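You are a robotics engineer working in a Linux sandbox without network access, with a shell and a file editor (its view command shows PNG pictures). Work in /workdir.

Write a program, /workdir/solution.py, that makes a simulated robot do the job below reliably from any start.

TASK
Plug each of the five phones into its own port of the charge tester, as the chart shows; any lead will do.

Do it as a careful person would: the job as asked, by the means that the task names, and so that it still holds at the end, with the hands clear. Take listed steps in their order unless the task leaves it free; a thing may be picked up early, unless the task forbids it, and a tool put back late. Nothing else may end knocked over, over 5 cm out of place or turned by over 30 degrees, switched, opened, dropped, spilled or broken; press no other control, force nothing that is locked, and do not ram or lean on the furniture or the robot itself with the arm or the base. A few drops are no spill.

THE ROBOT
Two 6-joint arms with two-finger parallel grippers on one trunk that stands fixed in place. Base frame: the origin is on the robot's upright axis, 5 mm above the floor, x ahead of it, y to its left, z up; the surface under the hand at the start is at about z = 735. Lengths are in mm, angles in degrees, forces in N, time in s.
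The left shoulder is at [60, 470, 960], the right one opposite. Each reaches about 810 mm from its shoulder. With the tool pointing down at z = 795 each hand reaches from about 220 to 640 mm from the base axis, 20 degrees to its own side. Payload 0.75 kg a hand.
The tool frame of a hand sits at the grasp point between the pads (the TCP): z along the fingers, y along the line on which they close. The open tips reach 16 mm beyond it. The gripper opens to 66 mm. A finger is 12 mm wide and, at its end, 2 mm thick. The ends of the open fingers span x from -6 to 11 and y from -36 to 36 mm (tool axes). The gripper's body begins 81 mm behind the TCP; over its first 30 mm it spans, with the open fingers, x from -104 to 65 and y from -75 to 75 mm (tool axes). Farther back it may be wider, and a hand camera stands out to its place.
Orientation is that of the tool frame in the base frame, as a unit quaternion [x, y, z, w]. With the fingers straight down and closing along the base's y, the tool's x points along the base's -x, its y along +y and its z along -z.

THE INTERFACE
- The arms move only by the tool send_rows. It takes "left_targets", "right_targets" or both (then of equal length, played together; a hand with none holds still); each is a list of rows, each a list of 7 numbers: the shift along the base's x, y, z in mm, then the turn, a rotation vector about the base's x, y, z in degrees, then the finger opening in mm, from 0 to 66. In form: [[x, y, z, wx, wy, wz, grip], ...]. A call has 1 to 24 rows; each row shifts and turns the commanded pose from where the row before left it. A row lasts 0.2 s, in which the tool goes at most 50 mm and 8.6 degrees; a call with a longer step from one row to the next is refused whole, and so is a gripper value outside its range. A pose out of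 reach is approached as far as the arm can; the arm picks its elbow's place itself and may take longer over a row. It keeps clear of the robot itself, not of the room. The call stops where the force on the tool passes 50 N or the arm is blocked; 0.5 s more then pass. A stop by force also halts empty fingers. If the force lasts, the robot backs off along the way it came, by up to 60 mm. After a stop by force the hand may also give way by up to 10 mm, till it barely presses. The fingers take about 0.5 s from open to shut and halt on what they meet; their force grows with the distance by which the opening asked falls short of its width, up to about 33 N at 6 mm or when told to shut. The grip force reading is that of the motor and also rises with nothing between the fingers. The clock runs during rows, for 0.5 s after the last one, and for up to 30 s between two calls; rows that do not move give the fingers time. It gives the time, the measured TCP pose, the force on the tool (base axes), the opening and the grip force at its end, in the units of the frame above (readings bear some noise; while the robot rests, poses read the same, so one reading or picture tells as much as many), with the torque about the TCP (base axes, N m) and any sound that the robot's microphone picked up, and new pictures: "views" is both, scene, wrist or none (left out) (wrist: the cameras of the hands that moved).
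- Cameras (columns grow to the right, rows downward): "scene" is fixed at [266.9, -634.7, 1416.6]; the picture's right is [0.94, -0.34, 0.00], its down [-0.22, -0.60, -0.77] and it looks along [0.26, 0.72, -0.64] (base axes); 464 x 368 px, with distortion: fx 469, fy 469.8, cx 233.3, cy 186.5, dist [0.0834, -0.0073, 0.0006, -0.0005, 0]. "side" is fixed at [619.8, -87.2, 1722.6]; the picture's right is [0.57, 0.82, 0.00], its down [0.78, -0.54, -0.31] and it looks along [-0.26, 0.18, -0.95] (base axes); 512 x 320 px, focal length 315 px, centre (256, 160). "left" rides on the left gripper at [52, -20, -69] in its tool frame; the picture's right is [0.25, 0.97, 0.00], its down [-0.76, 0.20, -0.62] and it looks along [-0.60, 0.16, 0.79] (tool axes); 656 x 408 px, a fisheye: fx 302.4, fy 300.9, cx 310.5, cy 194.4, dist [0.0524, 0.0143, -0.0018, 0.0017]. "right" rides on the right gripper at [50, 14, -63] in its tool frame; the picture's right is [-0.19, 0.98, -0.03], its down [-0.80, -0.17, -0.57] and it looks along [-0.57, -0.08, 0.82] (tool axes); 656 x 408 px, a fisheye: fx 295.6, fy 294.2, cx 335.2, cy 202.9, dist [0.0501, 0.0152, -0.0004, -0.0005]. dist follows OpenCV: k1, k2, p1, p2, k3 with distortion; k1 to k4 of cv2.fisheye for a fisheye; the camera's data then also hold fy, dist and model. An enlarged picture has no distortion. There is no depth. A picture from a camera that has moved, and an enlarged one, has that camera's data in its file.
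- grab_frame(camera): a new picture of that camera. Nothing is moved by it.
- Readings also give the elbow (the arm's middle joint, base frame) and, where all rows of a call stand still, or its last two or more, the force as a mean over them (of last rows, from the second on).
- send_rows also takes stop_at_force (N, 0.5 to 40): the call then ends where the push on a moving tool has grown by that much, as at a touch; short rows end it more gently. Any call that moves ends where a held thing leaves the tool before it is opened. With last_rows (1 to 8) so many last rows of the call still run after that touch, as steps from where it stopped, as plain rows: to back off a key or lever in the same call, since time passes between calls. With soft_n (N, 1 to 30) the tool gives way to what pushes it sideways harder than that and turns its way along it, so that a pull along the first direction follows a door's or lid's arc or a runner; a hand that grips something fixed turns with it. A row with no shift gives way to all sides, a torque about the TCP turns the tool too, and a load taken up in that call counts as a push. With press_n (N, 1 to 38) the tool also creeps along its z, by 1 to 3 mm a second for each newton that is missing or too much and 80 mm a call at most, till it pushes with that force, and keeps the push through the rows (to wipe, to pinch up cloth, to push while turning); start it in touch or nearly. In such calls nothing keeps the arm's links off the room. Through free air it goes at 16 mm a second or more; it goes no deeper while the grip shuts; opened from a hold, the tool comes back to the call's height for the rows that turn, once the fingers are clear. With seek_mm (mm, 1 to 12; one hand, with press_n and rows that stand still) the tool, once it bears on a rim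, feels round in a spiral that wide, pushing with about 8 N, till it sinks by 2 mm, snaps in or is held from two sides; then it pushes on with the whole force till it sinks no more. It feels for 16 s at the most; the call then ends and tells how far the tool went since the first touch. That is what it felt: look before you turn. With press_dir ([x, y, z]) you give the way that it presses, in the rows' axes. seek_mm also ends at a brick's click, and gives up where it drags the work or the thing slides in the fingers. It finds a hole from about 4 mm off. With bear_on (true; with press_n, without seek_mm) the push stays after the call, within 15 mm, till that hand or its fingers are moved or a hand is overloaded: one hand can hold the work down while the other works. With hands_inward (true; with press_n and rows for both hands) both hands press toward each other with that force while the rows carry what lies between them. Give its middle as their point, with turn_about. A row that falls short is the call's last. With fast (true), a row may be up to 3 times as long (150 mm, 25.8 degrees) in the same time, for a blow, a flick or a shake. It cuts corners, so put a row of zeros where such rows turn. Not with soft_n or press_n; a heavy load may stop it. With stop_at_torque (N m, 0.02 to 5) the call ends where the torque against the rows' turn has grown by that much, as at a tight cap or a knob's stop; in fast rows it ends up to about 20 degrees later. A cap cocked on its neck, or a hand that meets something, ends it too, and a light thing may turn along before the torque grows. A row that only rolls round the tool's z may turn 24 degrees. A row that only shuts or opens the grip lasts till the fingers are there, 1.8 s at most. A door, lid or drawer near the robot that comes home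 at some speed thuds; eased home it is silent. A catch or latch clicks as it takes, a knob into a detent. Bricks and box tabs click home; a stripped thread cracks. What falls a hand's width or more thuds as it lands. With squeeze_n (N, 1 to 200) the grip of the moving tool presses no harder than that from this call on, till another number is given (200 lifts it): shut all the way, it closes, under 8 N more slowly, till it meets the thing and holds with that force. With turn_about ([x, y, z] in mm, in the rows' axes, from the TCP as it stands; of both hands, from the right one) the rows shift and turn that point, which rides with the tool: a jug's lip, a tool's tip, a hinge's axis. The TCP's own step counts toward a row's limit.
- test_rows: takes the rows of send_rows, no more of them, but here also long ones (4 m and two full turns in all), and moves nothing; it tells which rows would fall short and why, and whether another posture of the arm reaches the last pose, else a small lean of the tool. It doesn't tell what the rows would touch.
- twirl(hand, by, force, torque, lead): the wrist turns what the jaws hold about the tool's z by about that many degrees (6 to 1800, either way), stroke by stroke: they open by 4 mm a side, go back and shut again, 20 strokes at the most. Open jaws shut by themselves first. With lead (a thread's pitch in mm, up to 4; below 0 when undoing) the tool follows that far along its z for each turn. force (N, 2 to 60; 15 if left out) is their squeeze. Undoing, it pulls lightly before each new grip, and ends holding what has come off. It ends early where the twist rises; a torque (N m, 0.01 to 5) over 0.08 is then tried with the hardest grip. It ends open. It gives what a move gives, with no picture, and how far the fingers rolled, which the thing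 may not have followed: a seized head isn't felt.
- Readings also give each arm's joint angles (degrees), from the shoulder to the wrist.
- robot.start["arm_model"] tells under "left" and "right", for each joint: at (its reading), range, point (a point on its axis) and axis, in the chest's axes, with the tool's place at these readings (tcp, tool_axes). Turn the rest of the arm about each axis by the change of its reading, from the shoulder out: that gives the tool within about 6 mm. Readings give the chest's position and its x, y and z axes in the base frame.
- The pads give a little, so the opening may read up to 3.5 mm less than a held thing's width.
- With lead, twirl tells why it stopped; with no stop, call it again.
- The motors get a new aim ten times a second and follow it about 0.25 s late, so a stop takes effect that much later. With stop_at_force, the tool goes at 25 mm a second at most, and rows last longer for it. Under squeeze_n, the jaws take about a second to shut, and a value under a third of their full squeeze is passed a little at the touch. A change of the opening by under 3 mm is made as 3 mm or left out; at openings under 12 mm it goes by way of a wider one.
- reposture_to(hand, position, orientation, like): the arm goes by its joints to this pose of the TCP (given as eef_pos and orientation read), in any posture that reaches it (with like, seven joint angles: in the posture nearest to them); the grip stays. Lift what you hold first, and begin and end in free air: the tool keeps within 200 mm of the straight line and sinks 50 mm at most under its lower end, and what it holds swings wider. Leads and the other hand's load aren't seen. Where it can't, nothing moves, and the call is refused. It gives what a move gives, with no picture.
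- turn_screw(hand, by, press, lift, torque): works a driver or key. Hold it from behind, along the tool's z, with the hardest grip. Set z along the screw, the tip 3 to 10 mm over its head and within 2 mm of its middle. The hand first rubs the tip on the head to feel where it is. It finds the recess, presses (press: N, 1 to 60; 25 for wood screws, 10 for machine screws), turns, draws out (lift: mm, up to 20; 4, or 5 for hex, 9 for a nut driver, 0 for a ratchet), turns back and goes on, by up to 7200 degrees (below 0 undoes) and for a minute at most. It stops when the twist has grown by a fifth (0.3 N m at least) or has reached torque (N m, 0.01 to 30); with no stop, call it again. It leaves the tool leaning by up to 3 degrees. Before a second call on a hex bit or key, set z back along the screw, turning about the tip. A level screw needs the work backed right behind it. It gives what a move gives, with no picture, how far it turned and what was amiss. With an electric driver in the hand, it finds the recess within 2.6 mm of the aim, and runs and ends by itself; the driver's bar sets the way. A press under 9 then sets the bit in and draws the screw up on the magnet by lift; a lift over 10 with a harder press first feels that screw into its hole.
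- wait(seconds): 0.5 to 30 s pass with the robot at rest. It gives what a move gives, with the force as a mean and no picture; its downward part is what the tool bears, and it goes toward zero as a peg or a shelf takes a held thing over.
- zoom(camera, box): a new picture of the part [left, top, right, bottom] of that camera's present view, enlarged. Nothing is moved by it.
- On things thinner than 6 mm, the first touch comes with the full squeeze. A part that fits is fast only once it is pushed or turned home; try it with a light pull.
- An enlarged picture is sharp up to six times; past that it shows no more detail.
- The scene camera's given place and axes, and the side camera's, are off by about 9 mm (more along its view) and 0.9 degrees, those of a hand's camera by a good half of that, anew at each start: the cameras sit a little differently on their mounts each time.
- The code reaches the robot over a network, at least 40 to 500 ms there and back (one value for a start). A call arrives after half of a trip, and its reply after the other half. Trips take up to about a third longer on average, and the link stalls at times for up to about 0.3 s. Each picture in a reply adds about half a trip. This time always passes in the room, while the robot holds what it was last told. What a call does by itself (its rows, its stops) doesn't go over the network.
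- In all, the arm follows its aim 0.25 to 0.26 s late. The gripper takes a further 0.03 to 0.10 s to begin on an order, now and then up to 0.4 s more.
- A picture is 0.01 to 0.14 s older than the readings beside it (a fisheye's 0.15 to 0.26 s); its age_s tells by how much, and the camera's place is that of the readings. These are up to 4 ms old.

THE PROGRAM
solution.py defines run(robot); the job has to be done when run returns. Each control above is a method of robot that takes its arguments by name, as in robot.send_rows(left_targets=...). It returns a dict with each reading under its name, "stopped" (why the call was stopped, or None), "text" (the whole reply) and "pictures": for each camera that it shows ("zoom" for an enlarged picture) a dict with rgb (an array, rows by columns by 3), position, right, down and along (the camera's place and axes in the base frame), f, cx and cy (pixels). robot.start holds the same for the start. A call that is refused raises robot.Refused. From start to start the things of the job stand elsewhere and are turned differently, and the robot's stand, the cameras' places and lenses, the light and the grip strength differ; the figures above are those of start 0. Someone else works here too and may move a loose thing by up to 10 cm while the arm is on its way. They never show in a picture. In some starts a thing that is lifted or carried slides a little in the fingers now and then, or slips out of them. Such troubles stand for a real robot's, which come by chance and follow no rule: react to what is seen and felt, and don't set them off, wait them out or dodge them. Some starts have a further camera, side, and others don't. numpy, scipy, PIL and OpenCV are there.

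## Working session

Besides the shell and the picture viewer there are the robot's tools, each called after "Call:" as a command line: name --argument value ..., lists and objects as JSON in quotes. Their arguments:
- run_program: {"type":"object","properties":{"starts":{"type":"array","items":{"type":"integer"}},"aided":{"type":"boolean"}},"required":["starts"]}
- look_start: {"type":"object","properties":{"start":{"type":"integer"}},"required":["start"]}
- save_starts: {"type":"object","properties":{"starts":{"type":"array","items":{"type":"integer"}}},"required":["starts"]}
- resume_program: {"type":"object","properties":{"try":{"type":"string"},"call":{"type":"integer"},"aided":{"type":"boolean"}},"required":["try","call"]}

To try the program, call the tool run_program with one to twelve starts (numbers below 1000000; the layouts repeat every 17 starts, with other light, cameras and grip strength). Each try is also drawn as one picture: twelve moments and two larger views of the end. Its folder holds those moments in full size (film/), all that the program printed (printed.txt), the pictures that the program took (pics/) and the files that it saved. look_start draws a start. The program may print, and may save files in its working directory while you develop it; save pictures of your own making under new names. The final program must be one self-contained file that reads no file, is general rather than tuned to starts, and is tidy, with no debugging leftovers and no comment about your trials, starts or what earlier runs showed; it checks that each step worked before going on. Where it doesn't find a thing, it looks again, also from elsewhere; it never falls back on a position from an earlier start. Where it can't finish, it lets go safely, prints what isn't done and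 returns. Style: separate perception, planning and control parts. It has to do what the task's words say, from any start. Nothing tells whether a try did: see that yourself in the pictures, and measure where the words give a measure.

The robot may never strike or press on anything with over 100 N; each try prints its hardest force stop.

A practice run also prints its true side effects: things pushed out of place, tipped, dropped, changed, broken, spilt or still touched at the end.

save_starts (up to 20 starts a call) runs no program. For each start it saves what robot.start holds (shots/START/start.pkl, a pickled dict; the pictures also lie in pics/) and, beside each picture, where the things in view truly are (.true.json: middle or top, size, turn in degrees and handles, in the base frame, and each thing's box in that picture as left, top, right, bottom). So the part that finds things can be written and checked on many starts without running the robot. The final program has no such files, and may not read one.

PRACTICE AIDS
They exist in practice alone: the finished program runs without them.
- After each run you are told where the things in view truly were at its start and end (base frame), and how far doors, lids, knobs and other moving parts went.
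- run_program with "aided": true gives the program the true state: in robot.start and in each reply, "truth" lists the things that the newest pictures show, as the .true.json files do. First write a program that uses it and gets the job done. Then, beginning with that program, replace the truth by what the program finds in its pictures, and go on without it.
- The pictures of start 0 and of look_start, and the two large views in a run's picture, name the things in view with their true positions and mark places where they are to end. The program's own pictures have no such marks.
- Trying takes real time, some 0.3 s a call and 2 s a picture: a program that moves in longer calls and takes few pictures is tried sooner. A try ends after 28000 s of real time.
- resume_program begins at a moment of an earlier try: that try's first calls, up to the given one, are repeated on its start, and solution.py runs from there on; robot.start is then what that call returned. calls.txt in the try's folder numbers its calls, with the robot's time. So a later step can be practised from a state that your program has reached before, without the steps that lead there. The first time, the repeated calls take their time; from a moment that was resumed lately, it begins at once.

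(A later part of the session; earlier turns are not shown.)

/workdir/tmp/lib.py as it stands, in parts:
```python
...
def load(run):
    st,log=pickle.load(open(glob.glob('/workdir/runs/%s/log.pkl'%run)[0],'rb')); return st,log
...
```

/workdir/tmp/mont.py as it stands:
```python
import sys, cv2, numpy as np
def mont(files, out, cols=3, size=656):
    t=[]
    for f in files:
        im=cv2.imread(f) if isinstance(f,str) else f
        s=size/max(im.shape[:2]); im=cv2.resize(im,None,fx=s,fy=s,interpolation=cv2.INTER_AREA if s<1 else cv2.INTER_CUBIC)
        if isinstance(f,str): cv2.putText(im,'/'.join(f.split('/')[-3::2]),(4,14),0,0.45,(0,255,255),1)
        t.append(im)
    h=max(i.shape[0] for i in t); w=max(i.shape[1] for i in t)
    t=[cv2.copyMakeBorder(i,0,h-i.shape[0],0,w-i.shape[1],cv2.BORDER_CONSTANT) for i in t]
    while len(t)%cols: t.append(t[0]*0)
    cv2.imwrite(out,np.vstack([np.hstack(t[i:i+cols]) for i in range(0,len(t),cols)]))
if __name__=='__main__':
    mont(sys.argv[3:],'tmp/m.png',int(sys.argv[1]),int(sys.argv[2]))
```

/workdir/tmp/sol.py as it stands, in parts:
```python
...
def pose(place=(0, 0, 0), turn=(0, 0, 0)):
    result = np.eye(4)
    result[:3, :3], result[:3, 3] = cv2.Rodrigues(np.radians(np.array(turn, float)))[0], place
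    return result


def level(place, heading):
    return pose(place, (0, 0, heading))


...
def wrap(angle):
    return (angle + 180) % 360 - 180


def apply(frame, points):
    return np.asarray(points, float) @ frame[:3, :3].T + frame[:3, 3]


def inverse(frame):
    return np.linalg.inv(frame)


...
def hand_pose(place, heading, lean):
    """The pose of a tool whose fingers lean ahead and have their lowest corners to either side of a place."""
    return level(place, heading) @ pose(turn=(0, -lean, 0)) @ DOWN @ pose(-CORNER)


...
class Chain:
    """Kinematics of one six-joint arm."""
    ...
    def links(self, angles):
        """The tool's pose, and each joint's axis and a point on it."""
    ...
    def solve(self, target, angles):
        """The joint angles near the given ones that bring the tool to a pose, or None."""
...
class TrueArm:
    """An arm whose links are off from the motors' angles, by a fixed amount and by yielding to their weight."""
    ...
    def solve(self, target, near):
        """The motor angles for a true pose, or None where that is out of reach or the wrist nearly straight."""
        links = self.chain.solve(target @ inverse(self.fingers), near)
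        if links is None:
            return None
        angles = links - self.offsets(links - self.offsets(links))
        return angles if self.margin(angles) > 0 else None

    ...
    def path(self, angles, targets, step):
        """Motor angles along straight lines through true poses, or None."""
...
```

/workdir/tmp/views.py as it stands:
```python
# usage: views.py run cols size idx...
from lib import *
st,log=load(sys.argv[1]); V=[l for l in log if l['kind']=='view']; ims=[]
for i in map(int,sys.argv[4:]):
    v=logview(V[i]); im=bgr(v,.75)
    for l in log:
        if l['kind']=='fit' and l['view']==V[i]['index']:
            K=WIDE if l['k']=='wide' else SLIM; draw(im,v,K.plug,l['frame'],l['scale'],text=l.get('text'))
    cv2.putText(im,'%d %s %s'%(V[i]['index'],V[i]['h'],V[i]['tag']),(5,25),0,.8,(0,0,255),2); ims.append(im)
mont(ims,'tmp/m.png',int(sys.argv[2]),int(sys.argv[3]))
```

View /workdir/runs/014_start0/film/09_1023s.png

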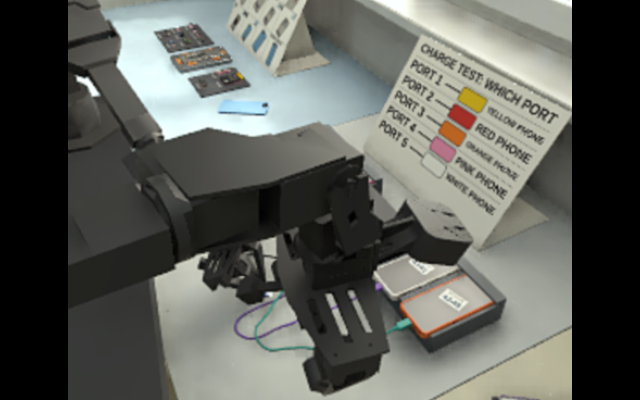

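```bash
cd /workdir && cat > tmp/t11.py <<'E'
from lib import *
for run in ('014_start0','014_start35','014_start45'):
  st,log=load(run); V=[l for l in log if l['kind']=='view']; seen={}
  print(run)
  for v in V:
    for t in v['truth']:
        if 'cased' in t['name'] or ('plug' in t['name'] and t['centre'][2]>765 and v['width']>30):
            key=(t['name'][:5],round(t['centre'][1]/12)); val=(*t['centre'],t['yaw'],t['tilt'])
            k2=[k for k in seen if k[0]==key[0] and abs(seen[k][1]-val[1])<10]
            if k2 and np.abs(np.subtract(seen[k2[0]],val)).max()<1.5: continue
            seen[k2[0] if k2 else key]=val
            if k2: print('  ',v['index'],v['call'],key[0],val)
E
cd tmp && python t11.py; cd ..; python tmp/views.py 014_start0 3 520 55 56 57 98 125 131
```

```text
014_start0
   60 227 slim  (466.0, 220.0, 774.0, -79.0, 92)
   98 416 slim  (466.0, 221.0, 774.0, -81.0, 91)
   98 416 slim  (479.0, 141.0, 775.0, -82.0, 89)
   114 492 slim  (466.0, 220.0, 774.0, -78.0, 91)
   131 564 cased (546.0, 232.0, 775.0, -82.0, 0)
014_start35
   76 311 slim  (507.0, -202.0, 781.0, -90.0, 91)
   94 410 wide  (496.0, 1.0, 785.0, -98.0, 89)
   113 496 slim  (505.0, -198.0, 783.0, -104.0, 87)
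   113 496 slim  (507.0, -283.0, 781.0, -90.0, 91)
   120 528 wide  (496.0, 2.0, 783.0, -102.0, 93)
   133 590 slim  (504.0, 234.0, 782.0, -88.0, 90)
   168 753 slim  (505.0, -199.0, 781.0, -103.0, 91)
014_start45
   155 644 wide  (566.0, -132.0, 783.0, -102.0, 91)
   178 735 wide  (560.0, -163.0, 783.0, -101.0, 89)
   207 842 wide  (560.0, -162.0, 783.0, -103.0, 90)
   217 880 wide  (560.0, -163.0, 783.0, -101.0, 92)
   256 1048 wide  (560.0, -163.0, 783.0, -103.0, 92)
```

View /workdir/tmp/m.png

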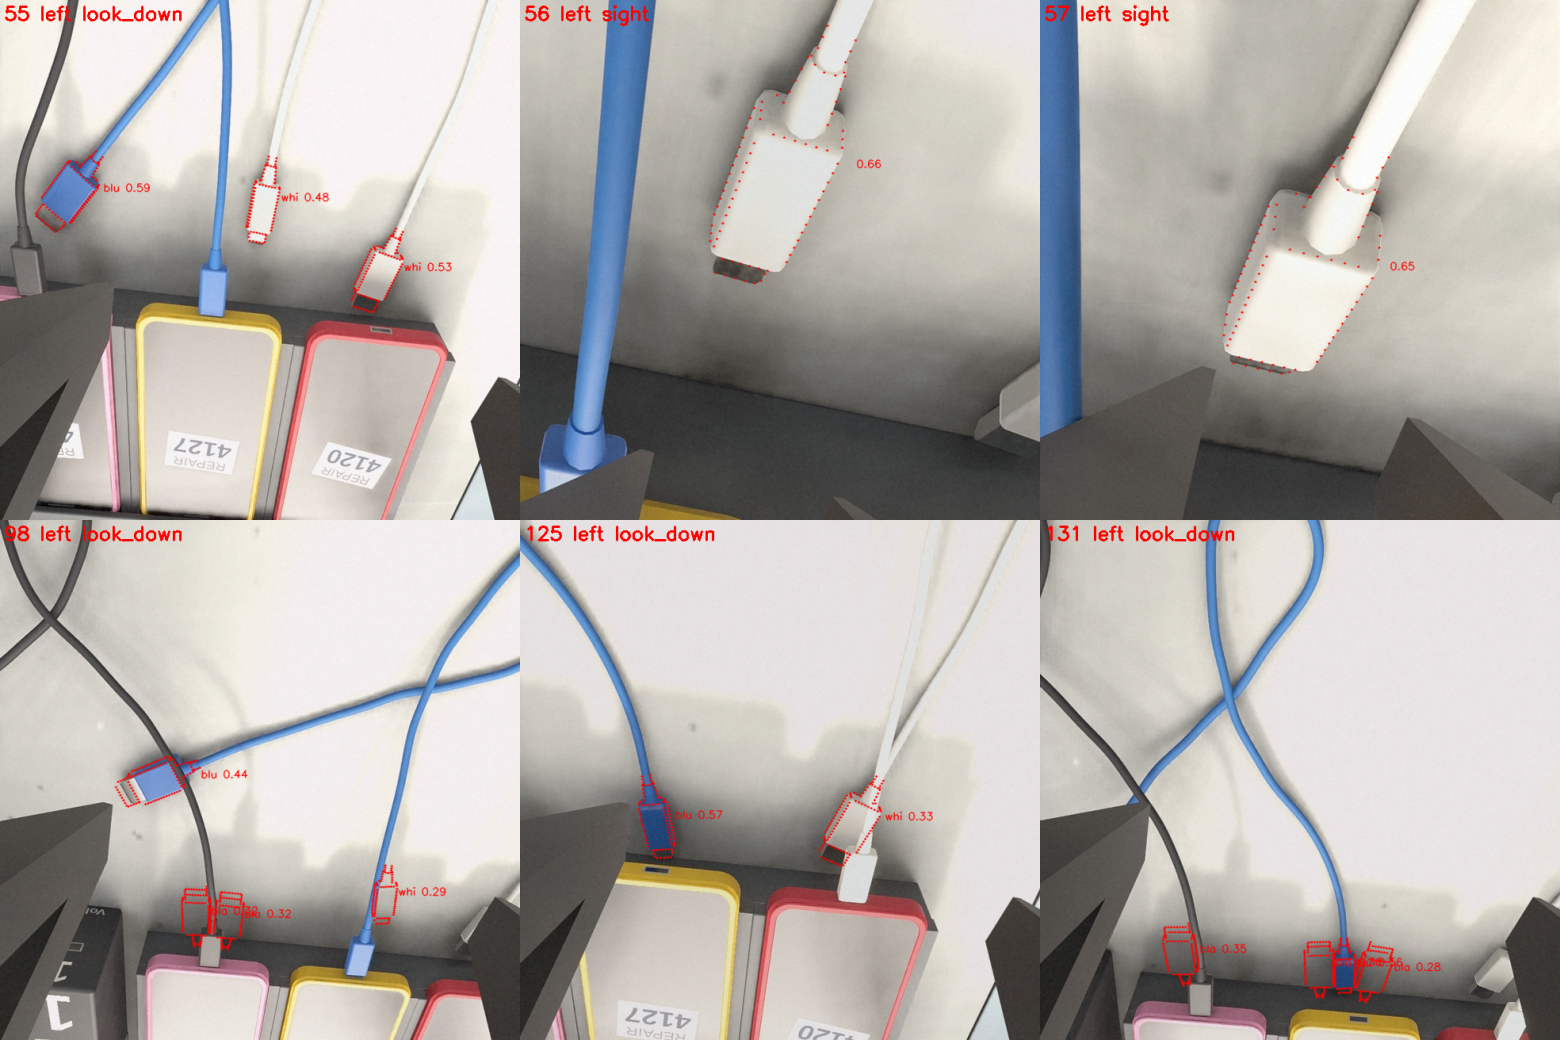

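```bash
cd /workdir && cat src/c_model.py; sed -n 1,153p src/a_geometry.py
```

```text
# ======================================================================================================================
# Perception: where the arms truly are
# ======================================================================================================================

class TrueArm:
    """An arm whose links are off from the motors' angles, by a fixed amount and by yielding to their weight."""
    SPREAD = np.array([0.8, 0.6, 0.8, 2.5, 1.2, 3.5] + [0.06, 0.12, 0.8, 0.8] + [0.7] * 3 + [0.3] * 3)
    LEAST_BEND, LEAST_ELBOW = 7, 22

    def __init__(self, chain):
        self.chain, self.errors = chain, np.zeros(len(self.SPREAD))

    def effects(self, angles):
        """The turn of each link for a unit of each error of the joints."""
        return np.c_[np.eye(6), np.diag(self.chain.weight(angles))[:, 1:5]]

    def offsets(self, angles):
        return self.effects(angles) @ self.errors[:-6]

    @property
    def fingers(self):
        return pose(self.errors[-6:-3], self.errors[-3:])

    def tool(self, angles):
        return self.chain.forward(angles + self.offsets(angles)) @ self.fingers

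    def sensitivity(self, angles, spot):
        """The shift of a spot in the tool's frame for a unit of each error."""
        links = angles + self.offsets(angles)
        axes = self.chain.forward(links)[:3, :3]
        return np.c_[self.chain.jacobian(links, spot)[:3] @ self.effects(angles), axes,
                     axes @ np.radians(np.cross(np.eye(3), spot)).T]

    def solve(self, target, near):
        """The motor angles for a true pose, or None where that is out of reach or the wrist nearly straight."""
        links = self.chain.solve(target @ inverse(self.fingers), near)
        if links is None:
            return None
        angles = links - self.offsets(links - self.offsets(links))
        return angles if self.margin(angles) > 0 else None

    def reaches(self, *targets):
        """Whether the arm, coming from above, gets to each of some poses with room to spare."""
        angles = self.chain.zero
        for target in targets:
            path = self.path(angles, [target], 150)
            if path is None or self.margin(path[-1]) < 7 or abs(path[-1][3]) > 125:
                return False
            angles = path[-1]
        return True

    def margin(self, angles):
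        low, high = self.chain.limits.T
        return min((angles - low).min() - 3, (high - angles).min() - 3, angles[4] - self.LEAST_BEND,
                   angles[2] - self.LEAST_ELBOW)

    def path(self, angles, targets, step):
        """Motor angles along straight lines through true poses, or None."""
        path, start = [angles], self.tool(angles)
        for target in targets:
            change = difference(target, start)
            count = int(max(np.linalg.norm(change[:3]), 4.5 * np.linalg.norm(change[3:])) / step) + 1
            for part in np.arange(1, count + 1) / count:
                between = pose(turn=change[3:] * part) @ start
                between[:3, 3] = start[:3, 3] + change[:3] * part
                angles = self.solve(between, path[-1])
                if angles is not None:
                    path.append(angles)
            if angles is None:
                return None
            start = target
        return path[1:]


@dataclass(eq=False)
class Socket:
    kind: Kind
    name: str
    frame: np.ndarray = None
    lead: str = None


class Rig:
    """The row of ports and phones. Every sighting of a socket refines the row and the models of both arms."""
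    PORT_PITCH, PORT_HEIGHT = 32, 42

    def __init__(self, models, first, last):
        self.models, self.sightings = models, []
        self.ports = [Socket(WIDE, f"port {number}") for number in range(1, 6)]
        self.phones, self.slim_scales = [], [1.0]
        heading = np.degrees(np.arctan2(last[0] - first[0], first[1] - last[1]))
        self.guess = np.r_[(first + last) / 2, heading, self.PORT_PITCH, 0, 0]
        self.spread = np.array([100, 100, 15, 30, 3, 8, 4.0])
        self.values = self.guess.copy()
        self.lay_out()

    @property
    def sockets(self):
        return self.ports + self.phones

    @property
    def frame(self):
        return level(self.values[:3], self.values[3])

    @property
    def table(self):
        return self.values[2] - self.PORT_HEIGHT * self.scale(WIDE)

    def scale(self, kind):
        return self.values[4] / self.PORT_PITCH if kind is WIDE else np.median(self.slim_scales)

    @property
    def span(self):
        return self.values[8::3].min() - 50, self.values[8::3].max() + 50

    def front(self, across):
        """How far the tester's or the racks' front lies behind the ports, and how high it stands."""
        tester = np.abs(across) < 2.75 * self.values[4]
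        return np.where(tester, 0, self.values[5] - 1), np.where(tester, 72 * self.scale(WIDE), 48)

    def covers(self, places, margin=0):
        """Whether places on the table lie under the tester or a rack."""
        behind, across, _ = np.moveaxis(apply(inverse(self.frame), places), -1, 0)
        return (behind > self.front(across)[0] - margin) & (across > self.span[0]) & (across < self.span[1])

    def places(self, values):
        """The values are the middle port's place, the row's heading, the ports' pitch, how far the phones lie
        behind and above the ports, and each phone's own offset."""
        ports = np.outer(2 - np.arange(5), (0, values[4], 0))
        phones = values[7:].reshape(-1, 3) + (values[5], 0, values[6])
        return apply(level(values[:3], values[3]), np.vstack([ports, phones]))

    def lay_out(self):
        for socket, place in zip(self.sockets, self.places(self.values)):
            socket.frame = level(place, self.values[3])

    def add_phone(self, across):
        self.phones.append(Socket(SLIM, "phone"))
        self.guess, self.values = np.r_[self.guess, 0, across, 0], np.r_[self.values, 0, across, 0]
        self.spread = np.r_[self.spread, 1, 30, 0.2]
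        self.lay_out()
        return self.phones[-1]

    def note(self, arm, view, socket, place):
        """Keep the line of sight to a socket, in the frame of the tool."""
        eye, spot = apply(inverse(view.tool), [view.eye, place])
        across = np.linalg.svd([spot - eye])[2][1:]
        self.sightings.append((arm.model, arm.angles, socket, eye, across / (0.15 + 0.001 * np.linalg.norm(spot - eye))))

    def adjust(self):
        size = len(TrueArm.SPREAD)
        spread = np.r_[np.tile(TrueArm.SPREAD, len(self.models)), self.spread]
        for _ in range(3):
            places = self.places(self.values)
            rates = np.array([self.places(self.values + step) - places for step in 0.01 * np.eye(len(self.values))]) / 0.01
            rows = [np.diag(1 / spread)]
            misses = [np.concatenate([model.errors for model in self.models] + [self.values - self.guess]) / spread]
            for model, angles, socket, eye, across in self.sightings:
                index, first, tool = self.sockets.index(socket), size * self.models.index(model), model.tool(angles)
                spot = apply(inverse(tool), places[index])
                row = np.zeros((3, len(spread)))
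                row[:, first:first + size] = -model.sensitivity(angles, spot)
                row[:, -len(self.values):] = rates[:, index].T
                miss = across @ (spot - eye)
                trust = (1 + miss @ miss / 4) ** -0.25
                rows.append(trust * across @ tool[:3, :3].T @ row)
                misses.append(trust * miss)
            step = -np.linalg.lstsq(np.vstack(rows), np.concatenate(misses), rcond=None)[0]
            for model, part in zip(self.models, step[:-len(self.values)].reshape(-1, size)):
                model.errors = model.errors + part
            self.values = self.values + step[-len(self.values):]
        self.lay_out()


"""Plug five phones into the ports of a charge tester, as its chart shows.

Lengths are in mm, angles in degrees and forces in N. A pose is a 4 x 4 matrix. The x axis of a plug's or a
socket's pose points the way in which the plug goes in, and its z axis points up.
"""
import collections
import contextlib
import functools
import itertools
from dataclasses import dataclass, replace

import cv2
import numpy as np
from scipy.optimize import least_squares, linear_sum_assignment
from scipy.spatial import ConvexHull
from scipy.spatial.transform import Rotation


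class Trouble(Exception):
    """A step did not work."""


class NotThere(Trouble):
    """A closer look does not show what was seen from afar."""


# ======================================================================================================================
# Geometry
# ======================================================================================================================

def unit(v):
    return v / (np.linalg.norm(v, axis=-1, keepdims=True) + 1e-12)


def rotation(vector):
    return Rotation.from_rotvec(np.array(vector, float), degrees=True).as_matrix()


def pose(place=(0, 0, 0), turn=(0, 0, 0)):
    result = np.eye(4)
    result[:3, :3], result[:3, 3] = cv2.Rodrigues(np.radians(np.array(turn, float)))[0], place
    return result


def level(place, heading):
    return pose(place, (0, 0, heading))


def heading_of(frame):
    return np.degrees(np.arctan2(frame[1, 0], frame[0, 0]))


def wrap(angle):
    return (angle + 180) % 360 - 180


def apply(frame, points):
    return np.asarray(points, float) @ frame[:3, :3].T + frame[:3, 3]


def inverse(frame):
    return np.linalg.inv(frame)


def difference(to, start):
    """The shift and the rotation vector that lead from one pose to another."""
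    turn = Rotation.from_matrix(to[:3, :3] @ start[:3, :3].T).as_rotvec(degrees=True)
    return np.r_[to[:3, 3] - start[:3, 3], turn]


def grid(*axes):
    return np.stack(np.meshgrid(*axes, indexing="ij"), -1).reshape(-1, len(axes)).astype(float)


DOWN = pose(turn=(0, 180, 0))
CORNER = np.array([8.0, 0, 16])


def hand_pose(place, heading, lean):
    """The pose of a tool whose fingers lean ahead and have their lowest corners to either side of a place."""
    return level(place, heading) @ pose(turn=(0, -lean, 0)) @ DOWN @ pose(-CORNER)


class Solid:
    """A convex body, given by its corners."""

    def __init__(self, corners):
        self.planes = np.unique(ConvexHull(corners).equations.round(6), axis=0)

    def hides(self, eye, points, margins=0):
        normals, offsets = self.planes[:, :3], self.planes[:, 3] - np.reshape(margins, (-1, 1))
        rate = (points - eye) @ normals.T
        crossing = -(normals @ eye + offsets) / np.where(np.abs(rate) < 1e-9, 1e-9, rate)
        enters = np.where(rate < 0, crossing, 0).max(1)
        leaves = np.where(rate < 0, np.inf, crossing).min(1)
        return enters < np.minimum(leaves, 1)

    def distance(self, points):
        return (points @ self.planes[:, :3].T + self.planes[:, 3]).max(-1)


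class Chain:
    """Kinematics of one six-joint arm."""
    JOINTS = [0, 1, 3, 4, 5, 6]

    def __init__(self, model, chest):
        self.zero = np.array(model["at"])[self.JOINTS]
        self.limits = np.array(model["range"])[self.JOINTS]
        self.points = np.array(model["point"])[self.JOINTS] + chest
        self.axes = unit(np.array(model["axis"])[self.JOINTS])
        self.tool = pose(np.array(model["tcp"]) + chest)
        self.tool[:3, :3] = Rotation.from_matrix(np.array(model["tool_axes"]).T).as_matrix()

    def links(self, angles):
        """The tool's pose, and each joint's axis and a point on it."""
        frame, axes, points = np.eye(4), [], []
        for axis, point, change in zip(self.axes, self.points, angles - self.zero):
            axes.append(frame[:3, :3] @ axis)
            points.append(frame[:3, :3] @ point + frame[:3, 3])
            joint = pose(turn=axis * change)
            joint[:3, 3] = point - joint[:3, :3] @ point
            frame = frame @ joint
        return frame @ self.tool, np.array(axes), np.array(points)

    def forward(self, angles):
        return self.links(angles)[0]

    def jacobian(self, angles, spot=(0, 0, 0)):
        """Shift of a spot in the tool, and turn of the tool, for a degree of each joint."""
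        tool, axes, points = self.links(angles)
        return np.vstack([np.radians(np.cross(axes, apply(tool, spot) - points)).T, axes.T])

    def weight(self, angles):
        """The torque (N m) of the arm's own weight on each joint."""
        tool, axes, points = self.links(angles)
        torque = np.zeros(6)
        for mass, place, joints in ((0.75, points[2], 2), (0.45, points[4], 3), (0.85, apply(tool, (8, 0, -90)), 6)):
            torque[:joints] -= 9.81e-3 * mass * np.cross(axes, place - points)[:joints, 2]
        return torque

    def solve(self, target, angles):
        """The joint angles near the given ones that bring the tool to a pose, or None."""
        angles = np.array(angles, float)
        for _ in range(40):
            error = difference(target, self.forward(angles))
            if np.abs(error).max() < 1e-3:
                return angles
            jacobian = self.jacobian(angles)
            step = np.linalg.solve(jacobian.T @ jacobian + 1e-6 * np.eye(6), jacobian.T @ error)
            angles += step * min(1, 20 / np.abs(step).max())
        return None
```

```bash
cd /workdir && ls shots shots/0 shots/0/pics; cat tmp/t9.py; python - <<'E'
import json
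t=json.load(open('/workdir/shots/11/pics/000_scene.true.json'))
for x in (t if isinstance(t,list) else t['things']): print(str(x)[:330])
E
```

```text
shots:
0
1
10
11
12
13
14
15
16
2
3
4
5
6
7
8
9

shots/0:
pics
start.pkl

shots/0/pics:
000_left.json
000_left.png
000_left.true.json
000_right.json
000_right.png
000_right.true.json
000_scene.json
000_scene.png
000_scene.true.json
000_side.json
000_side.png
000_side.true.json
from lib import *
st,log=load('013_start0')
M=[TrueArm(Chain(st['arm_model'][h],np.array([0,0,960.]))) for h in ('left','right')]
for le in (24,15):
  TrueArm.LEAST_ELBOW=le
  for y in (0,32,64,100):
    print(le,y,[(l,max(x for x in range(400,640,4) if M[0].reaches(level((x,y,775),0)@hand_pose((-14,0,-4),0,l)))) for l in (20,30,35,40,45)])
TrueArm.LEAST_ELBOW=24
print('grasp leans by heading')
for x,y in ((500,0),(450,0),(400,0),(350,0),(450,100),(450,200),(450,300),(450,400),(350,300)):
    out=[]
    for h in (-120,-90,-60,-30,0,30,60,90,120):
        ok=[l for l in range(0,40,5) if all(M[0].reaches(hand_pose((x,y,z),h,l)) for z in (735,800))]
        out.append('%6s'%('%d-%d'%(ok[0],ok[-1]) if ok else '.'))
    print(x,y,''.join(out))
{'name': 'white charging lead', 'centre': [443.0, 77.0, 746.0], 'corners': [[555.0, 59.0, 748.0], [363.0, 119.0, 745.0], [357.0, 97.0, 745.0], [555.0, 59.0, 748.0]], 'top_z': 749.0, 'box': [165, 288, 270, 324]}
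{'name': 'wide lead plug', 'centre': [544.0, 90.0, 747.0], 'size': [15.0, 9.0, 40.0], 'yaw': -66.0, 'tilt': 90, 'foot_top_z': [743.0, 751.0], 'box': [156, 298, 177, 309]}
{'name': 'slim lead plug', 'centre': [572.0, 55.0, 747.0], 'size': [12.0, 8.0, 36.0], 'yaw': -101.0, 'tilt': 87, 'foot_top_z': [742.0, 752.0], 'box': [147, 286, 165, 294]}
{'name': 'blue charging lead', 'centre': [362.0, 24.0, 745.0], 'corners': [[449.0, -41.0, 747.0], [311.0, 104.0, 744.0], [286.0, 81.0, 744.0], [443.0, -51.0, 746.0]], 'top_z': 747.0, 'box': [224, 260, 308, 319]}
{'name': 'wide lead plug', 'centre': [467.0, -44.0, 747.0], 'size': [15.0, 9.0, 40.0], 'yaw': -101.0, 'tilt': 90, 'foot_top_z': [743.0, 751.0], 'box': [206, 257, 224, 266]}
{'name': 'slim lead plug', 'centre': [459.0, -58.0, 746.0], 'size': [12.0, 8.0, 36.0], 'yaw': -114.0, 'tilt': 90, 'foot_top_z': [743.0, 750.0], 'box': [212, 255, 227, 262]}
{'name': 'black charging lead', 'centre': [373.0, -105.0, 745.0], 'corners': [[477.0, -151.0, 746.0], [486.0, -108.0, 747.0], [283.0, -72.0, 744.0], [277.0, -98.0, 744.0]], 'top_z': 747.0, 'box': [210, 235, 304, 262]}
{'name': 'wide lead plug', 'centre': [505.0, -112.0, 747.0], 'size': [15.0, 9.0, 40.0], 'yaw': -103.0, 'tilt': 90, 'foot_top_z': [743.0, 751.0], 'box': [193, 240, 210, 247]}
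{'name': 'slim lead plug', 'centre': [493.0, -155.0, 746.0], 'size': [12.0, 8.0, 36.0], 'yaw': -103.0, 'tilt': 90, 'foot_top_z': [743.0, 750.0], 'box': [202, 231, 216, 238]}
{'name': 'teal charging lead', 'centre': [364.0, -224.0, 746.0], 'corners': [[485.0, -236.0, 746.0], [457.0, -183.0, 747.0], [271.0, -218.0, 744.0], [277.0, -253.0, 745.0]], 'top_z': 749.0, 'box': [216, 216, 302, 232]}
{'name': 'wide lead plug', 'centre': [474.0, -174.0, 747.0], 'size': [15.0, 9.0, 40.0], 'yaw': -61.0, 'tilt': 90, 'foot_top_z': [743.0, 751.0], 'box': [210, 227, 226, 234]}
{'name': 'slim lead plug', 'centre': [502.0, -235.0, 746.0], 'size': [12.0, 8.0, 36.0], 'yaw': -86.0, 'tilt': 90, 'foot_top_z': [743.0, 750.0], 'box': [202, 215, 216, 220]}
{'name': 'purple charging lead', 'centre': [419.0, -290.0, 745.0], 'corners': [[514.0, -345.0, 747.0], [360.0, -222.0, 744.0], [335.0, -247.0, 744.0], [470.0, -393.0, 746.0]], 'top_z': 747.0, 'box': [210, 191, 274, 224]}
{'name': 'wide lead plug', 'centre': [526.0, -359.0, 747.0], 'size': [15.0, 9.0, 40.0], 'yaw': -142.0, 'tilt': 90, 'foot_top_z': [743.0, 751.0], 'box': [202, 193, 211, 200]}
{'name': 'slim lead plug', 'centre': [472.0, -411.0, 746.0], 'size': [12.0, 8.0, 36.0], 'yaw': -175.0, 'tilt': 90, 'foot_top_z': [743.0, 750.0]}
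{'name': 'cased phone', 'centre': [609.0, -344.0, 782.0], 'size': [68.0, 139.0, 13.0], 'yaw': -102.0, 'tilt': 0, 'foot_top_z': [776.0, 789.0], 'box': [150, 177, 202, 196]}
```

```bash
cd /workdir && cat > tmp/t12.py <<'E'
from lib import *
import json
def things(s):
    T={}
    for f in sorted(glob.glob('/workdir/shots/%d/pics/*.true.json'%s)):
        col=None
        t=json.load(open(f))
        for x in (t if isinstance(t,list) else t['things']):
            if 'centre' in x: T[(x['name'],tuple(x['centre']))]=x
    return list(T.values())
def rigof(s):
    T=things(s); t=[x for x in T if 'tester' in x['name']][0]
    h=t['yaw']+90; P=[x for x in T if 'cased' in x['name']]
    return t,P,T
if __name__=='__main__':
  st,log=load('014_start0')
  M=[TrueArm(Chain(st['arm_model'][h],np.array([0,0,960.]))) for h in ('left','right')]
  print(M[0].chain.limits.T); print(M[0].chain.points, M[0].chain.zero)
  TrueArm.LEAST_ELBOW=2
  for s in range(17):
    t,P,T=rigof(s)
    if s==0: print(t)
    h=wrap(t['yaw']+90); h=h if abs(h)<45 else wrap(t['yaw'])
    F=level(t['centre'],h)@pose((-min(t['size'][:2])/2,0,0)); F[2,3]=t['foot_top_z'][0]+42
    out=[]
    for a in (300,219,137,64,32,0,-32,-64,-136,-217):
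        best=[]
        for l in (28,38):
            e=[]
            for m in M:
                p=m.path(m.chain.zero,[F@hand_pose((-12+(4 if abs(a)>100 else 0),a,-4),0,l)],60)
                e.append(p[-1][2] if p else 0)
            best.append(e)
        b=np.array(best); i=b.max(0).argmax()
        out.append('%s%3d/%-3d'%('LR'[i],b[0,i],b[1,i]) if b.max()<60 else '%s       '%('LR'[i] if b.max(0).min()<29 else 'B'))
    print('%2d'%s,F[:2,3].round(),'%3d'%h,''.join(out))
E
cd tmp && python t12.py
```

```text
[[-175. -104.    2. -175. -105. -175.]
 [ 175.   70.  178.  175.  126.  175.]]
[[  60.   470.   911.9]
 [  60.   470.   960. ]
 [ 149.7  389.6 1241.1]
 [ 298.6  256.3 1233. ]
 [ 373.   189.6 1228.9]
 [ 371.4  190.7 1124.2]] [41.85 11.97 80.37  0.16 88.7  41.58]Traceback (most recent call last):
  File "/workdir/tmp/t12.py", line 21, in <module>
    t,P,T=rigof(s)
          ~~~~~^^^
  File "/workdir/tmp/t12.py", line 12, in rigof
    T=things(s); t=[x for x in T if 'tester' in x['name']][0]
                   ~~~~~~~~~~~~~~~~~~~~~~~~~~~~~~~~~~~~~~~^^^
IndexError: list index out of range
```

```bash
cd /workdir/tmp && python - <<'E'
from t12 import *
for s in (0,5):
  for x in things(s):
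    if 'plug' not in x['name'] and 'lead' not in x['name']: print(s,str(x)[:200])
for s in range(17): print(s,sorted([(x['centre'][:2],x['yaw']) for x in things(s) if 'cased' in x['name']],key=lambda p:-p[0][1]))
E
```

```text
0 {'name': 'cased phone', 'centre': [550.0, 232.0, 775.0], 'size': [68.0, 140.0, 13.0], 'yaw': -82.0, 'tilt': 0, 'foot_top_z': [768.0, 781.0], 'box': [306, 159, 352, 203]}
5 {'name': 'cased phone', 'centre': [552.0, -194.0, 781.0], 'size': [68.0, 139.0, 13.0], 'yaw': -104.0, 'tilt': 0, 'foot_top_z': [774.0, 787.0], 'box': [341, 148, 396, 198]}
0 [([550.0, 232.0], -82.0)]
1 [([588.0, 72.0], -90.0)]
2 [([564.0, -110.0], -94.0)]
3 [([586.0, 151.0], -90.0)]
4 [([569.0, -113.0], -90.0)]
5 [([552.0, -194.0], -104.0)]
6 [([603.0, -177.0], -86.0)]
7 [([604.0, -25.0], -88.0)]
8 [([544.0, 436.0], -82.0)]
9 [([585.0, -207.0], -94.0)]
10 [([525.0, -404.0], -102.0)]
11 [([609.0, -344.0], -102.0)]
12 [([587.0, -355.0], -93.0)]
13 [([598.0, -29.0], -86.0)]
14 [([589.0, -216.0], -96.0)]
15 [([623.0, -12.0], -87.0)]
16 [([589.0, 35.0], -105.0)]
```

```bash
cd /workdir && grep -H "^rig" runs/*/printed.txt | cut -c1-120; cd tmp; python - <<'E'
from t12 import *
for s in range(17):
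    T=things(s); p=[x for x in T if 'cased' in x['name']][0]; F=level(p['centre'],p['yaw']+90)@pose((-74,0,0))
    P=np.array([apply(inverse(F),x['centre']) for x in T if 'plug' in x['name']]); m=(P[:,1].max()+P[:,1].min())/2
    a=min((300,219,137,-136,-217),key=lambda a:abs(m+a-41))
    F=F@pose((0,-a,0)); print(s,F[:2,3].round(),p['yaw']+90,a,round(m+a),len(P),'x range',P[:,0].min().round(),P[:,0].max().round())
E
```

```text
runs/002_start0/printed.txt:right_eef_pos: [428.5, 0.9, 856.9]
runs/002_start0/printed.txt:right_orientation: [-0.001, 1.0, 0.0, 0.001]
runs/002_start0/printed.txt:right_contact_force: [-2.3, -3.0, 0.7]
runs/002_start0/printed.txt:right_wrist_torque: [0.09, -0.14, 0.0]
runs/002_start0/printed.txt:right_gripper_width: 65.9
runs/002_start0/printed.txt:right_grasp_force: 0.0
runs/002_start0/printed.txt:right_joint angles: [52.0, 68.2, 0.0, 14.0, -0.1, 97.7, 51.9]
runs/002_start0/printed.txt:right_elbow: [245.1, -233.0, 1016.1]
runs/002_start0/printed.txt:right hand out of reach, approached as far as the arm can: row 8 (row 8: joint 2 at its end 
runs/002_start0/printed.txt:right joints allow a turn about the tool's z of: [120.0, -220.0]
runs/006_start0/printed.txt:right hand would fall short: row 1 (row 1: the arm is stretched; short by 316.0 mm and 0.0 d
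runs/006_start1/printed.txt:right hand would fall short: row 1 (row 1: the arm is stretched; short by 317.0 mm and 0.0 d
runs/006_start2/printed.txt:right hand would fall short: row 1 (row 1: the arm is stretched; short by 318.0 mm and 0.0 d
runs/007_start17/printed.txt:right_eef_pos: [340.6, -330.0, 1035.9]
runs/007_start17/printed.txt:right_orientation: [0.0, 1.0, -0.003, -0.007]
runs/007_start17/printed.txt:right_contact_force: [3.1, 1.9, 3.3]
runs/007_start17/printed.txt:right_wrist_torque: [-0.01, 0.15, 0.0]
runs/007_start17/printed.txt:right_gripper_width: 66.0
runs/007_start17/printed.txt:right_grasp_force: 0.2
runs/007_start17/printed.txt:right_joint angles: [26.5, -7.8, 0.0, 103.5, 0.0, 85.3, 26.5]
runs/007_start17/printed.txt:right_elbow: [75.9, -462.1, 1265.1]
runs/007_start17/printed.txt:right_eef_pos: [340.5, -330.1, 1035.4]
runs/007_start17/printed.txt:right_orientation: [0.0, 1.0, -0.003, -0.007]
runs/007_start17/printed.txt:right_contact_force: [3.2, 0.9, 2.8]
runs/007_start17/printed.txt:right_wrist_torque: [-0.03, 0.13, 0.03]
runs/007_start17/printed.txt:right_gripper_width: 66.0
runs/007_start17/printed.txt:right_grasp_force: 0.0
runs/007_start17/printed.txt:right_joint angles: [26.5, -7.8, 0.0, 103.6, 0.0, 85.2, 26.5]
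runs/007_start17/printed.txt:right_elbow: [75.9, -462.1, 1265.1]
runs/007_start22/printed.txt:right_eef_pos: [340.8, -330.4, 1036.5]
runs/007_start22/printed.txt:right_orientation: [0.001, 1.0, -0.001, -0.007]
runs/007_start22/printed.txt:right_contact_force: [3.0, 1.9, 2.3]
runs/007_start22/printed.txt:right_wrist_torque: [-0.02, 0.17, 0.01]
runs/007_start22/printed.txt:right_gripper_width: 66.0
runs/007_start22/printed.txt:right_grasp_force: 0.1
runs/007_start22/printed.txt:right_joint angles: [26.3, -7.9, 0.0, 103.5, 0.3, 85.2, 26.3]
runs/007_start22/printed.txt:right_elbow: [76.1, -462.0, 1264.9]
runs/007_start22/printed.txt:right_eef_pos: [340.7, -330.3, 1036.4]
runs/007_start22/printed.txt:right_orientation: [0.001, 1.0, -0.001, -0.007]
runs/007_start22/printed.txt:right_contact_force: [3.7, 3.3, 1.1]
runs/007_start22/printed.txt:right_wrist_torque: [-0.02, 0.2, 0.03]
runs/007_start22/printed.txt:right_gripper_width: 66.0
runs/007_start22/printed.txt:right_grasp_force: 0.0
runs/007_start22/printed.txt:right_joint angles: [26.3, -7.9, 0.0, 103.5, 0.3, 85.2, 26.3]
runs/007_start22/printed.txt:right_elbow: [76.1, -462.0, 1264.9]
runs/007_start25/printed.txt:right_eef_pos: [339.5, -330.5, 1037.9]
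runs/007_start25/printed.txt:right_orientation: [0.0, 1.0, -0.001, -0.004]
runs/007_start25/printed.txt:right_contact_force: [3.7, 1.5, 3.3]
runs/007_start25/printed.txt:right_wrist_torque: [0.01, 0.17, 0.0]
runs/007_start25/printed.txt:right_gripper_width: 66.0
runs/007_start25/printed.txt:right_grasp_force: 0.0
runs/007_start25/printed.txt:right_joint angles: [26.5, -8.4, 0.0, 103.7, 0.1, 85.1, 26.5]
runs/007_start25/printed.txt:right_elbow: [74.0, -463.0, 1265.1]
runs/007_start25/printed.txt:right_eef_pos: [339.6, -330.5, 1037.8]
runs/007_start25/printed.txt:right_orientation: [0.0, 1.0, -0.001, -0.004]
runs/007_start25/printed.txt:right_contact_force: [1.2, 0.8, 2.3]
runs/007_start25/printed.txt:right_wrist_torque: [-0.03, 0.17, 0.02]
runs/007_start25/printed.txt:right_gripper_width: 66.0
runs/007_start25/printed.txt:right_grasp_force: 0.1
runs/007_start25/printed.txt:right_joint angles: [26.5, -8.4, 0.0, 103.7, 0.1, 85.1, 26.5]
runs/007_start25/printed.txt:right_elbow: [74.0, -463.0, 1265.1]
runs/007_start28/printed.txt:right_eef_pos: [339.9, -330.5, 1036.8]
runs/007_start28/printed.txt:right_orientation: [0.001, 1.0, -0.004, -0.006]
runs/007_start28/printed.txt:right_contact_force: [2.6, 1.2, 1.9]
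runs/007_start28/printed.txt:right_wrist_torque: [-0.09, 0.12, 0.0]
runs/007_start28/printed.txt:right_gripper_width: 66.1
runs/007_start28/printed.txt:right_grasp_force: 0.0
runs/007_start28/printed.txt:right_joint angles: [26.5, -8.0, 0.0, 103.5, -0.1, 85.4, 26.6]
runs/007_start28/printed.txt:right_elbow: [75.0, -462.0, 1264.9]
runs/007_start28/printed.txt:right_eef_pos: [339.9, -330.4, 1036.8]
runs/007_start28/printed.txt:right_orientation: [0.001, 1.0, -0.003, -0.006]
runs/007_start28/printed.txt:right_contact_force: [1.7, 0.8, 1.8]
runs/007_start28/printed.txt:right_wrist_torque: [-0.15, 0.11, 0.01]
runs/007_start28/printed.txt:right_gripper_width: 66.1
runs/007_start28/printed.txt:right_grasp_force: 0.1
runs/007_start28/printed.txt:right_joint angles: [26.5, -8.0, 0.0, 103.5, -0.1, 85.4, 26.6]
runs/007_start28/printed.txt:right_elbow: [75.0, -462.0, 1264.9]
runs/007_start31/printed.txt:right_eef_pos: [340.9, -330.4, 1035.7]
runs/007_start31/printed.txt:right_orientation: [0.0, 1.0, -0.004, -0.008]
runs/007_start31/printed.txt:right_contact_force: [4.2, 1.5, 1.5]
runs/007_start31/printed.txt:right_wrist_torque: [-0.03, 0.16, -0.01]
runs/007_start31/printed.txt:right_gripper_width: 66.0
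runs/007_start31/printed.txt:right_grasp_force: 0.1
runs/007_start31/printed.txt:right_joint angles: [26.4, -7.7, 0.0, 103.4, 0.0, 85.4, 26.4]
runs/007_start31/printed.txt:right_elbow: [76.9, -461.8, 1264.9]
runs/007_start31/printed.txt:right_eef_pos: [340.9, -330.4, 1035.7]
runs/007_start31/printed.txt:right_orientation: [0.0, 1.0, -0.004, -0.008]
runs/007_start31/printed.txt:right_contact_force: [5.1, 2.4, 2.4]
runs/007_start31/printed.txt:right_wrist_torque: [0.02, 0.2, 0.0]
runs/007_start31/printed.txt:right_gripper_width: 66.0
runs/007_start31/printed.txt:right_grasp_force: 0.0
runs/007_start31/printed.txt:right_joint angles: [26.5, -7.7, 0.0, 103.4, 0.0, 85.4, 26.4]
runs/007_start31/printed.txt:right_elbow: [76.9, -461.8, 1264.9]
runs/011_start39/printed.txt:rig [ 508.83  -43.87  785.69  -14.41   32.15    5.94   -3.04   -0.02  219.95    0.     -0.0
runs/011_start42/printed.txt:rig [ 502.46  129.4   789.5     8.13   33.41    6.61   -3.48    0.03  138.02   -0.02   -0.0
runs/012_start35/printed.txt:rig [ 513.92  -66.94  782.18    0.18   32.56    4.25   -2.11    0.04  219.29    0.02    0.2
runs/012_start36/printed.txt:rig [ 497.32   40.18  790.56   -2.46   32.76    4.19   -2.17   -0.03  218.6    -0.02   -0.0
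runs/012_start38/printed.txt:rig [ 494.76   22.63  787.21   -0.32   32.18    3.56   -1.93    0.02  219.31   -0.01    0.0
runs/012_start40/printed.txt:rig [ 521.32  -44.32  775.3     4.8    31.75    1.03   -0.76    0.05  218.99   -0.02    0.1
runs/012_start41/printed.txt:rig [ 524.99  108.89  784.98    2.16   32.37    4.47   -2.11    0.1   219.04   -0.03    0.1
runs/013_start0/printed.txt:rig [ 506.02    7.33  775.81    8.03   31.67    3.93   -1.29    0.09  218.7     0.     -0.18
runs/013_start35/printed.txt:rig [ 514.07  -66.72  782.39    0.18   32.53    4.58   -2.51   -0.05 -135.69   -0.02   -0.0
runs/014_start0/printed.txt:rig [506.04   7.86 776.83   8.14  31.67   3.78  -1.3 ] table 735.3 chart [218, 299, -216, 13
runs/014_start35/printed.txt:rig [514.12 -67.08 783.25   0.15  32.53   4.31  -2.12] table 740.6 chart [219, 300, -216, 1
runs/014_start45/printed.txt:rig [ 566.91 -189.66  784.76  -11.06   30.9     2.69   -0.29] table 744.2 chart [219, 299, 
0 [507.   5.] 8.0 219 57 10 x range -140.0 -9.0
1 [514. -65.] 0.0 137 30 10 x range -184.0 -10.0
2 [500.  31.] -4.0 -136 27 10 x range -155.0 -12.0
3 [512.  14.] 0.0 137 66 10 x range -146.0 2.0
4 [495.  23.] 0.0 -136 -4 10 x range -134.0 -9.0
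5 [513. -44.] -14.0 -136 3 10 x range -131.0 8.0
6 [520. -46.] 4.0 -136 16 10 x range -161.0 -10.0
7 [525. 108.] 2.0 -136 55 10 x range -111.0 -17.0
8 [512. 129.] 8.0 300 69 10 x range -112.0 -31.0
9 [521. -66.] -4.0 -136 -5 10 x range -149.0 -19.0
10 [ 498. -176.] -12.0 -217 41 10 x range -110.0 -18.0
11 [ 565. -196.] -12.0 -136 22 10 x range -132.0 -4.0
12 [ 524. -134.] -3.0 -217 8 10 x range -136.0 -24.0
13 [515. 102.] 4.0 -136 62 10 x range -98.0 -16.0
14 [530. -73.] -6.0 -136 60 10 x range -142.0 -15.0
15 [542. 120.] 3.0 -136 66 10 x range -125.0 -40.0
16 [482. -78.] -15.0 137 45 10 x range -142.0 -6.0
```

```bash
cd /workdir && cat > tmp/t13.py <<'E'
from t12 import *
RIGS=[(506,8,8),(514,-67,0),(497,40,-2.5),(512,14,0),(495,23,0),(509,-44,-14.4),(521,-44,4.8),(525,109,2),(502,129,8),(521,-66,-4),(498,-176,-12),(567,-190,-11),(524,-134,-3),(515,102,4),(530,-73,-6),(542,120,3),(482,-78,-15)]
if __name__=='__main__':
  st,log=load('014_start0')
  M=[TrueArm(Chain(st['arm_model'][h],np.array([0,0,960.]))) for h in ('left','right')]
  TrueArm.LEAST_ELBOW=2
  for s,(x,y,h) in enumerate(RIGS):
    F=level((x,y,780),h); out=[]
    for a in (300,219,137,64,32,0,-32,-64,-136,-217):
        b=np.array([[(lambda p:min(p[-1][2],22+67-p[-1][1]) if p else 0)(m.path(m.chain.zero,[F@hand_pose((-12+(4 if abs(a)>100 else 0),a,-4),0,l)],60)) for m in M] for l in (28,38,45)])
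        i=b.max(0).argmax(); o=b[:,1-i]
        out.append('%-12s'%('%s%s'%('LR'[i],'%d/%d/%d'%tuple(b[:,i]) if b[0,i]<36 else '')+('+%d'%o[1] if o[1]>0 else '')))
    print('%2d'%s,''.join(out))
E
cd tmp && python t13.py
```

```text
 0 L           L           L           L           L33/35/35+26R29/33/34+28R35/37/38   R           R           R           
 1 L           L           L           R27/30/31+29R34/36/36   R           R           R           R           R           
 2 L           L           L           L           L           L           L32/35/35+29R34/35/35+28R           R           
 3 L           L           L           L           L           L30/33/33+26R31/33/34+25R           R           R           
 4 L           L           L           L           L           L34/36/36+27R31/34/34+30R           R           R           
 5 L           L           L           L33/37/38   L28/33/34+23R30/32/31+27R           R           R           R           
 6 L           L           L           L28/31/31+27R30/33/34+22R           R           R           R           R           
 7 L           L           L           L           L           L           L           L33/35/36   R29/33/34   R           
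 8 L           L           L           L           L           L           L           L           R29/33/34   R           
 9 L           L           L           L25/29/31+26R31/33/33   R           R           R           R           R           
10 L           L32/36/37   R27/30/30+22R           R           R           R           R           R           R           
11 L28/33/35   L0/0/25     R0/0/22     R35/37/37   R           R           R           R           R           R           
12 L           L           L23/28/30+23R           R           R           R           R           R           R           
13 L           L           L           L           L           L           L           L32/34/34   R32/35/36   R           
14 L           L           L35/38/39   L0/27/29+24 R29/32/32   R           R           R           R           R           
15 L           L           L           L           L           L           L           L32/34/35   R23/28/30   R           
16 L           L           L           L31/35/36+26R34/34/33+30R+23        R           R           R           R           
```

```bash
cd /workdir/tmp && cat > t14.py <<'E'
from t13 import *
st,log=load('014_start0')
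M=[TrueArm(Chain(st['arm_model'][h],np.array([0,0,960.]))) for h in ('left','right')]
print(M[0].chain.axes)
for s,a,i in ((11,137,1),(11,219,0),(12,137,0),(12,137,1),(15,-136,1)):
    x,y,h=RIGS[s]; F=level((x,y,783),h); m=M[i]; q=m.chain.zero
    for l in (70,60,55,50,45,40,35,28):
        T=F@hand_pose((-12+4,a,-4),0,l)
        q0=m.chain.solve(pose((-60,0,0))@T,m.chain.zero); q=m.chain.solve(T,q0)
        print(s,a,l,T[:3,3].round(),q if q is None else (q.round(),m.chain.links(q)[2][4].round()))
E
python t14.py
```

```text
[[ 0.    0.   -1.  ]
 [ 0.67  0.74  0.  ]
 [ 0.67  0.74  0.  ]
 [-0.74  0.67  0.04]
 [ 0.67  0.74 -0.  ]
 [ 0.02 -0.01  1.  ]]
11 137 70 [573. -52. 792.] (array([ 54.,  69.,  51., -83.,  59., 114.]), array([389., -16., 860.]))
11 137 60 [576. -52. 794.] (array([ 53.,  66.,  50., -70.,  55., 103.]), array([406., -19., 894.]))
11 137 55 [577. -52. 795.] (array([ 52.,  66.,  48., -63.,  55.,  96.]), array([416., -21., 909.]))
11 137 50 [578. -53. 795.] (array([ 50.,  66.,  45., -55.,  55.,  89.]), array([428., -23., 924.]))
11 137 45 [580. -53. 796.] (array([ 49.,  66.,  41., -47.,  57.,  81.]), array([441., -26., 937.]))
11 137 40 [581. -53. 796.] (array([ 48.,  68.,  35., -39.,  60.,  74.]), array([455., -29., 949.]))
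11 137 35 [583. -53. 797.] (array([ 47.,  71.,  27., -32.,  66.,  67.]), array([470., -32., 960.]))
11 137 28 [585. -54. 797.] None
11 219 70 [589.  29. 792.] (array([  50.,   63.,   65., -107.,   38.,  126.]), array([405.,  65., 860.]))
11 219 60 [591.  28. 794.] (array([ 49.,  61.,  61., -84.,  32., 103.]), array([421.,  61., 894.]))
11 219 55 [593.  28. 795.] (array([ 48.,  61.,  58., -69.,  32.,  89.]), array([432.,  59., 909.]))
11 219 50 [594.  28. 795.] (array([ 47.,  61.,  54., -55.,  34.,  75.]), array([444.,  57., 924.]))
11 219 45 [595.  28. 796.] (array([ 46.,  63.,  48., -42.,  38.,  62.]), array([457.,  54., 937.]))
11 219 40 [597.  27. 796.] (array([ 46.,  65.,  40., -31.,  44.,  51.]), array([471.,  52., 949.]))
11 219 35 [598.  27. 797.] (array([ 45.,  70.,  28., -23.,  54.,  43.]), array([486.,  49., 960.]))
11 219 28 [600.  27. 797.] None
12 137 70 [511.   4. 792.] (array([ 60.,  62.,  67., -94.,  52., 124.]), array([323.,  14., 860.]))
12 137 60 [513.   4. 794.] (array([ 58.,  59.,  65., -79.,  47., 110.]), array([341.,  13., 894.]))
12 137 55 [515.   4. 795.] (array([ 58.,  58.,  63., -70.,  45., 102.]), array([351.,  12., 909.]))
12 137 50 [516.   4. 795.] (array([ 57.,  58.,  60., -61.,  45.,  92.]), array([363.,  12., 924.]))
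12 137 45 [518.   4. 796.] (array([ 55.,  58.,  57., -51.,  46.,  83.]), array([377.,  11., 937.]))
12 137 40 [519.   3. 796.] (array([ 54.,  59.,  53., -42.,  49.,  74.]), array([391.,  10., 949.]))
12 137 35 [521.   3. 797.] (array([ 53.,  61.,  47., -33.,  53.,  66.]), array([406.,   9., 960.]))
12 137 28 [523.   3. 797.] (array([ 51.,  65.,  36., -24.,  61.,  57.]), array([429.,   8., 973.]))
12 137 70 [511.   4. 792.] (array([ 61.,  67.,  56., -85.,  58., 117.]), array([324.,  14., 860.]))
12 137 60 [513.   4. 794.] (array([ 60.,  64.,  55., -72.,  54., 105.]), array([341.,  13., 894.]))
12 137 55 [515.   4. 795.] (array([ 59.,  63.,  53., -65.,  53.,  99.]), array([351.,  12., 909.]))
12 137 50 [516.   4. 795.] (array([ 58.,  63.,  51., -57.,  53.,  91.]), array([363.,  12., 924.]))
12 137 45 [518.   4. 796.] (array([ 57.,  63.,  47., -49.,  54.,  84.]), array([377.,  11., 937.]))
12 137 40 [519.   3. 796.] (array([ 55.,  64.,  43., -41.,  57.,  76.]), array([391.,  10., 949.]))
12 137 35 [521.   3. 797.] (array([ 54.,  66.,  36., -33.,  61.,  69.]), array([406.,   9., 960.]))
12 137 28 [523.   3. 797.] (array([ 52.,  73.,  20., -24.,  72.,  60.]), array([429.,   8., 973.]))
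15 -136 70 [529. -17. 792.] (array([ 58.,  62.,  67., -96.,  50., 125.]), array([341., -27., 860.]))
15 -136 60 [531. -17. 794.] (array([ 56.,  59.,  65., -80.,  45., 110.]), array([359., -26., 894.]))
15 -136 55 [533. -17. 795.] (array([ 55.,  58.,  63., -71.,  43., 101.]), array([369., -25., 909.]))
15 -136 50 [534. -17. 795.] (array([ 54.,  58.,  61., -61.,  43.,  91.]), array([381., -25., 924.]))
15 -136 45 [535. -17. 796.] (array([ 53.,  58.,  57., -51.,  45.,  81.]), array([395., -24., 937.]))
15 -136 40 [537. -16. 796.] (array([ 52.,  59.,  52., -41.,  47.,  72.]), array([409., -23., 949.]))
15 -136 35 [539. -16. 797.] (array([ 51.,  61.,  47., -33.,  52.,  64.]), array([424., -22., 960.]))
15 -136 28 [541. -16. 797.] (array([ 49.,  66.,  35., -23.,  61.,  54.]), array([447., -21., 973.]))
```

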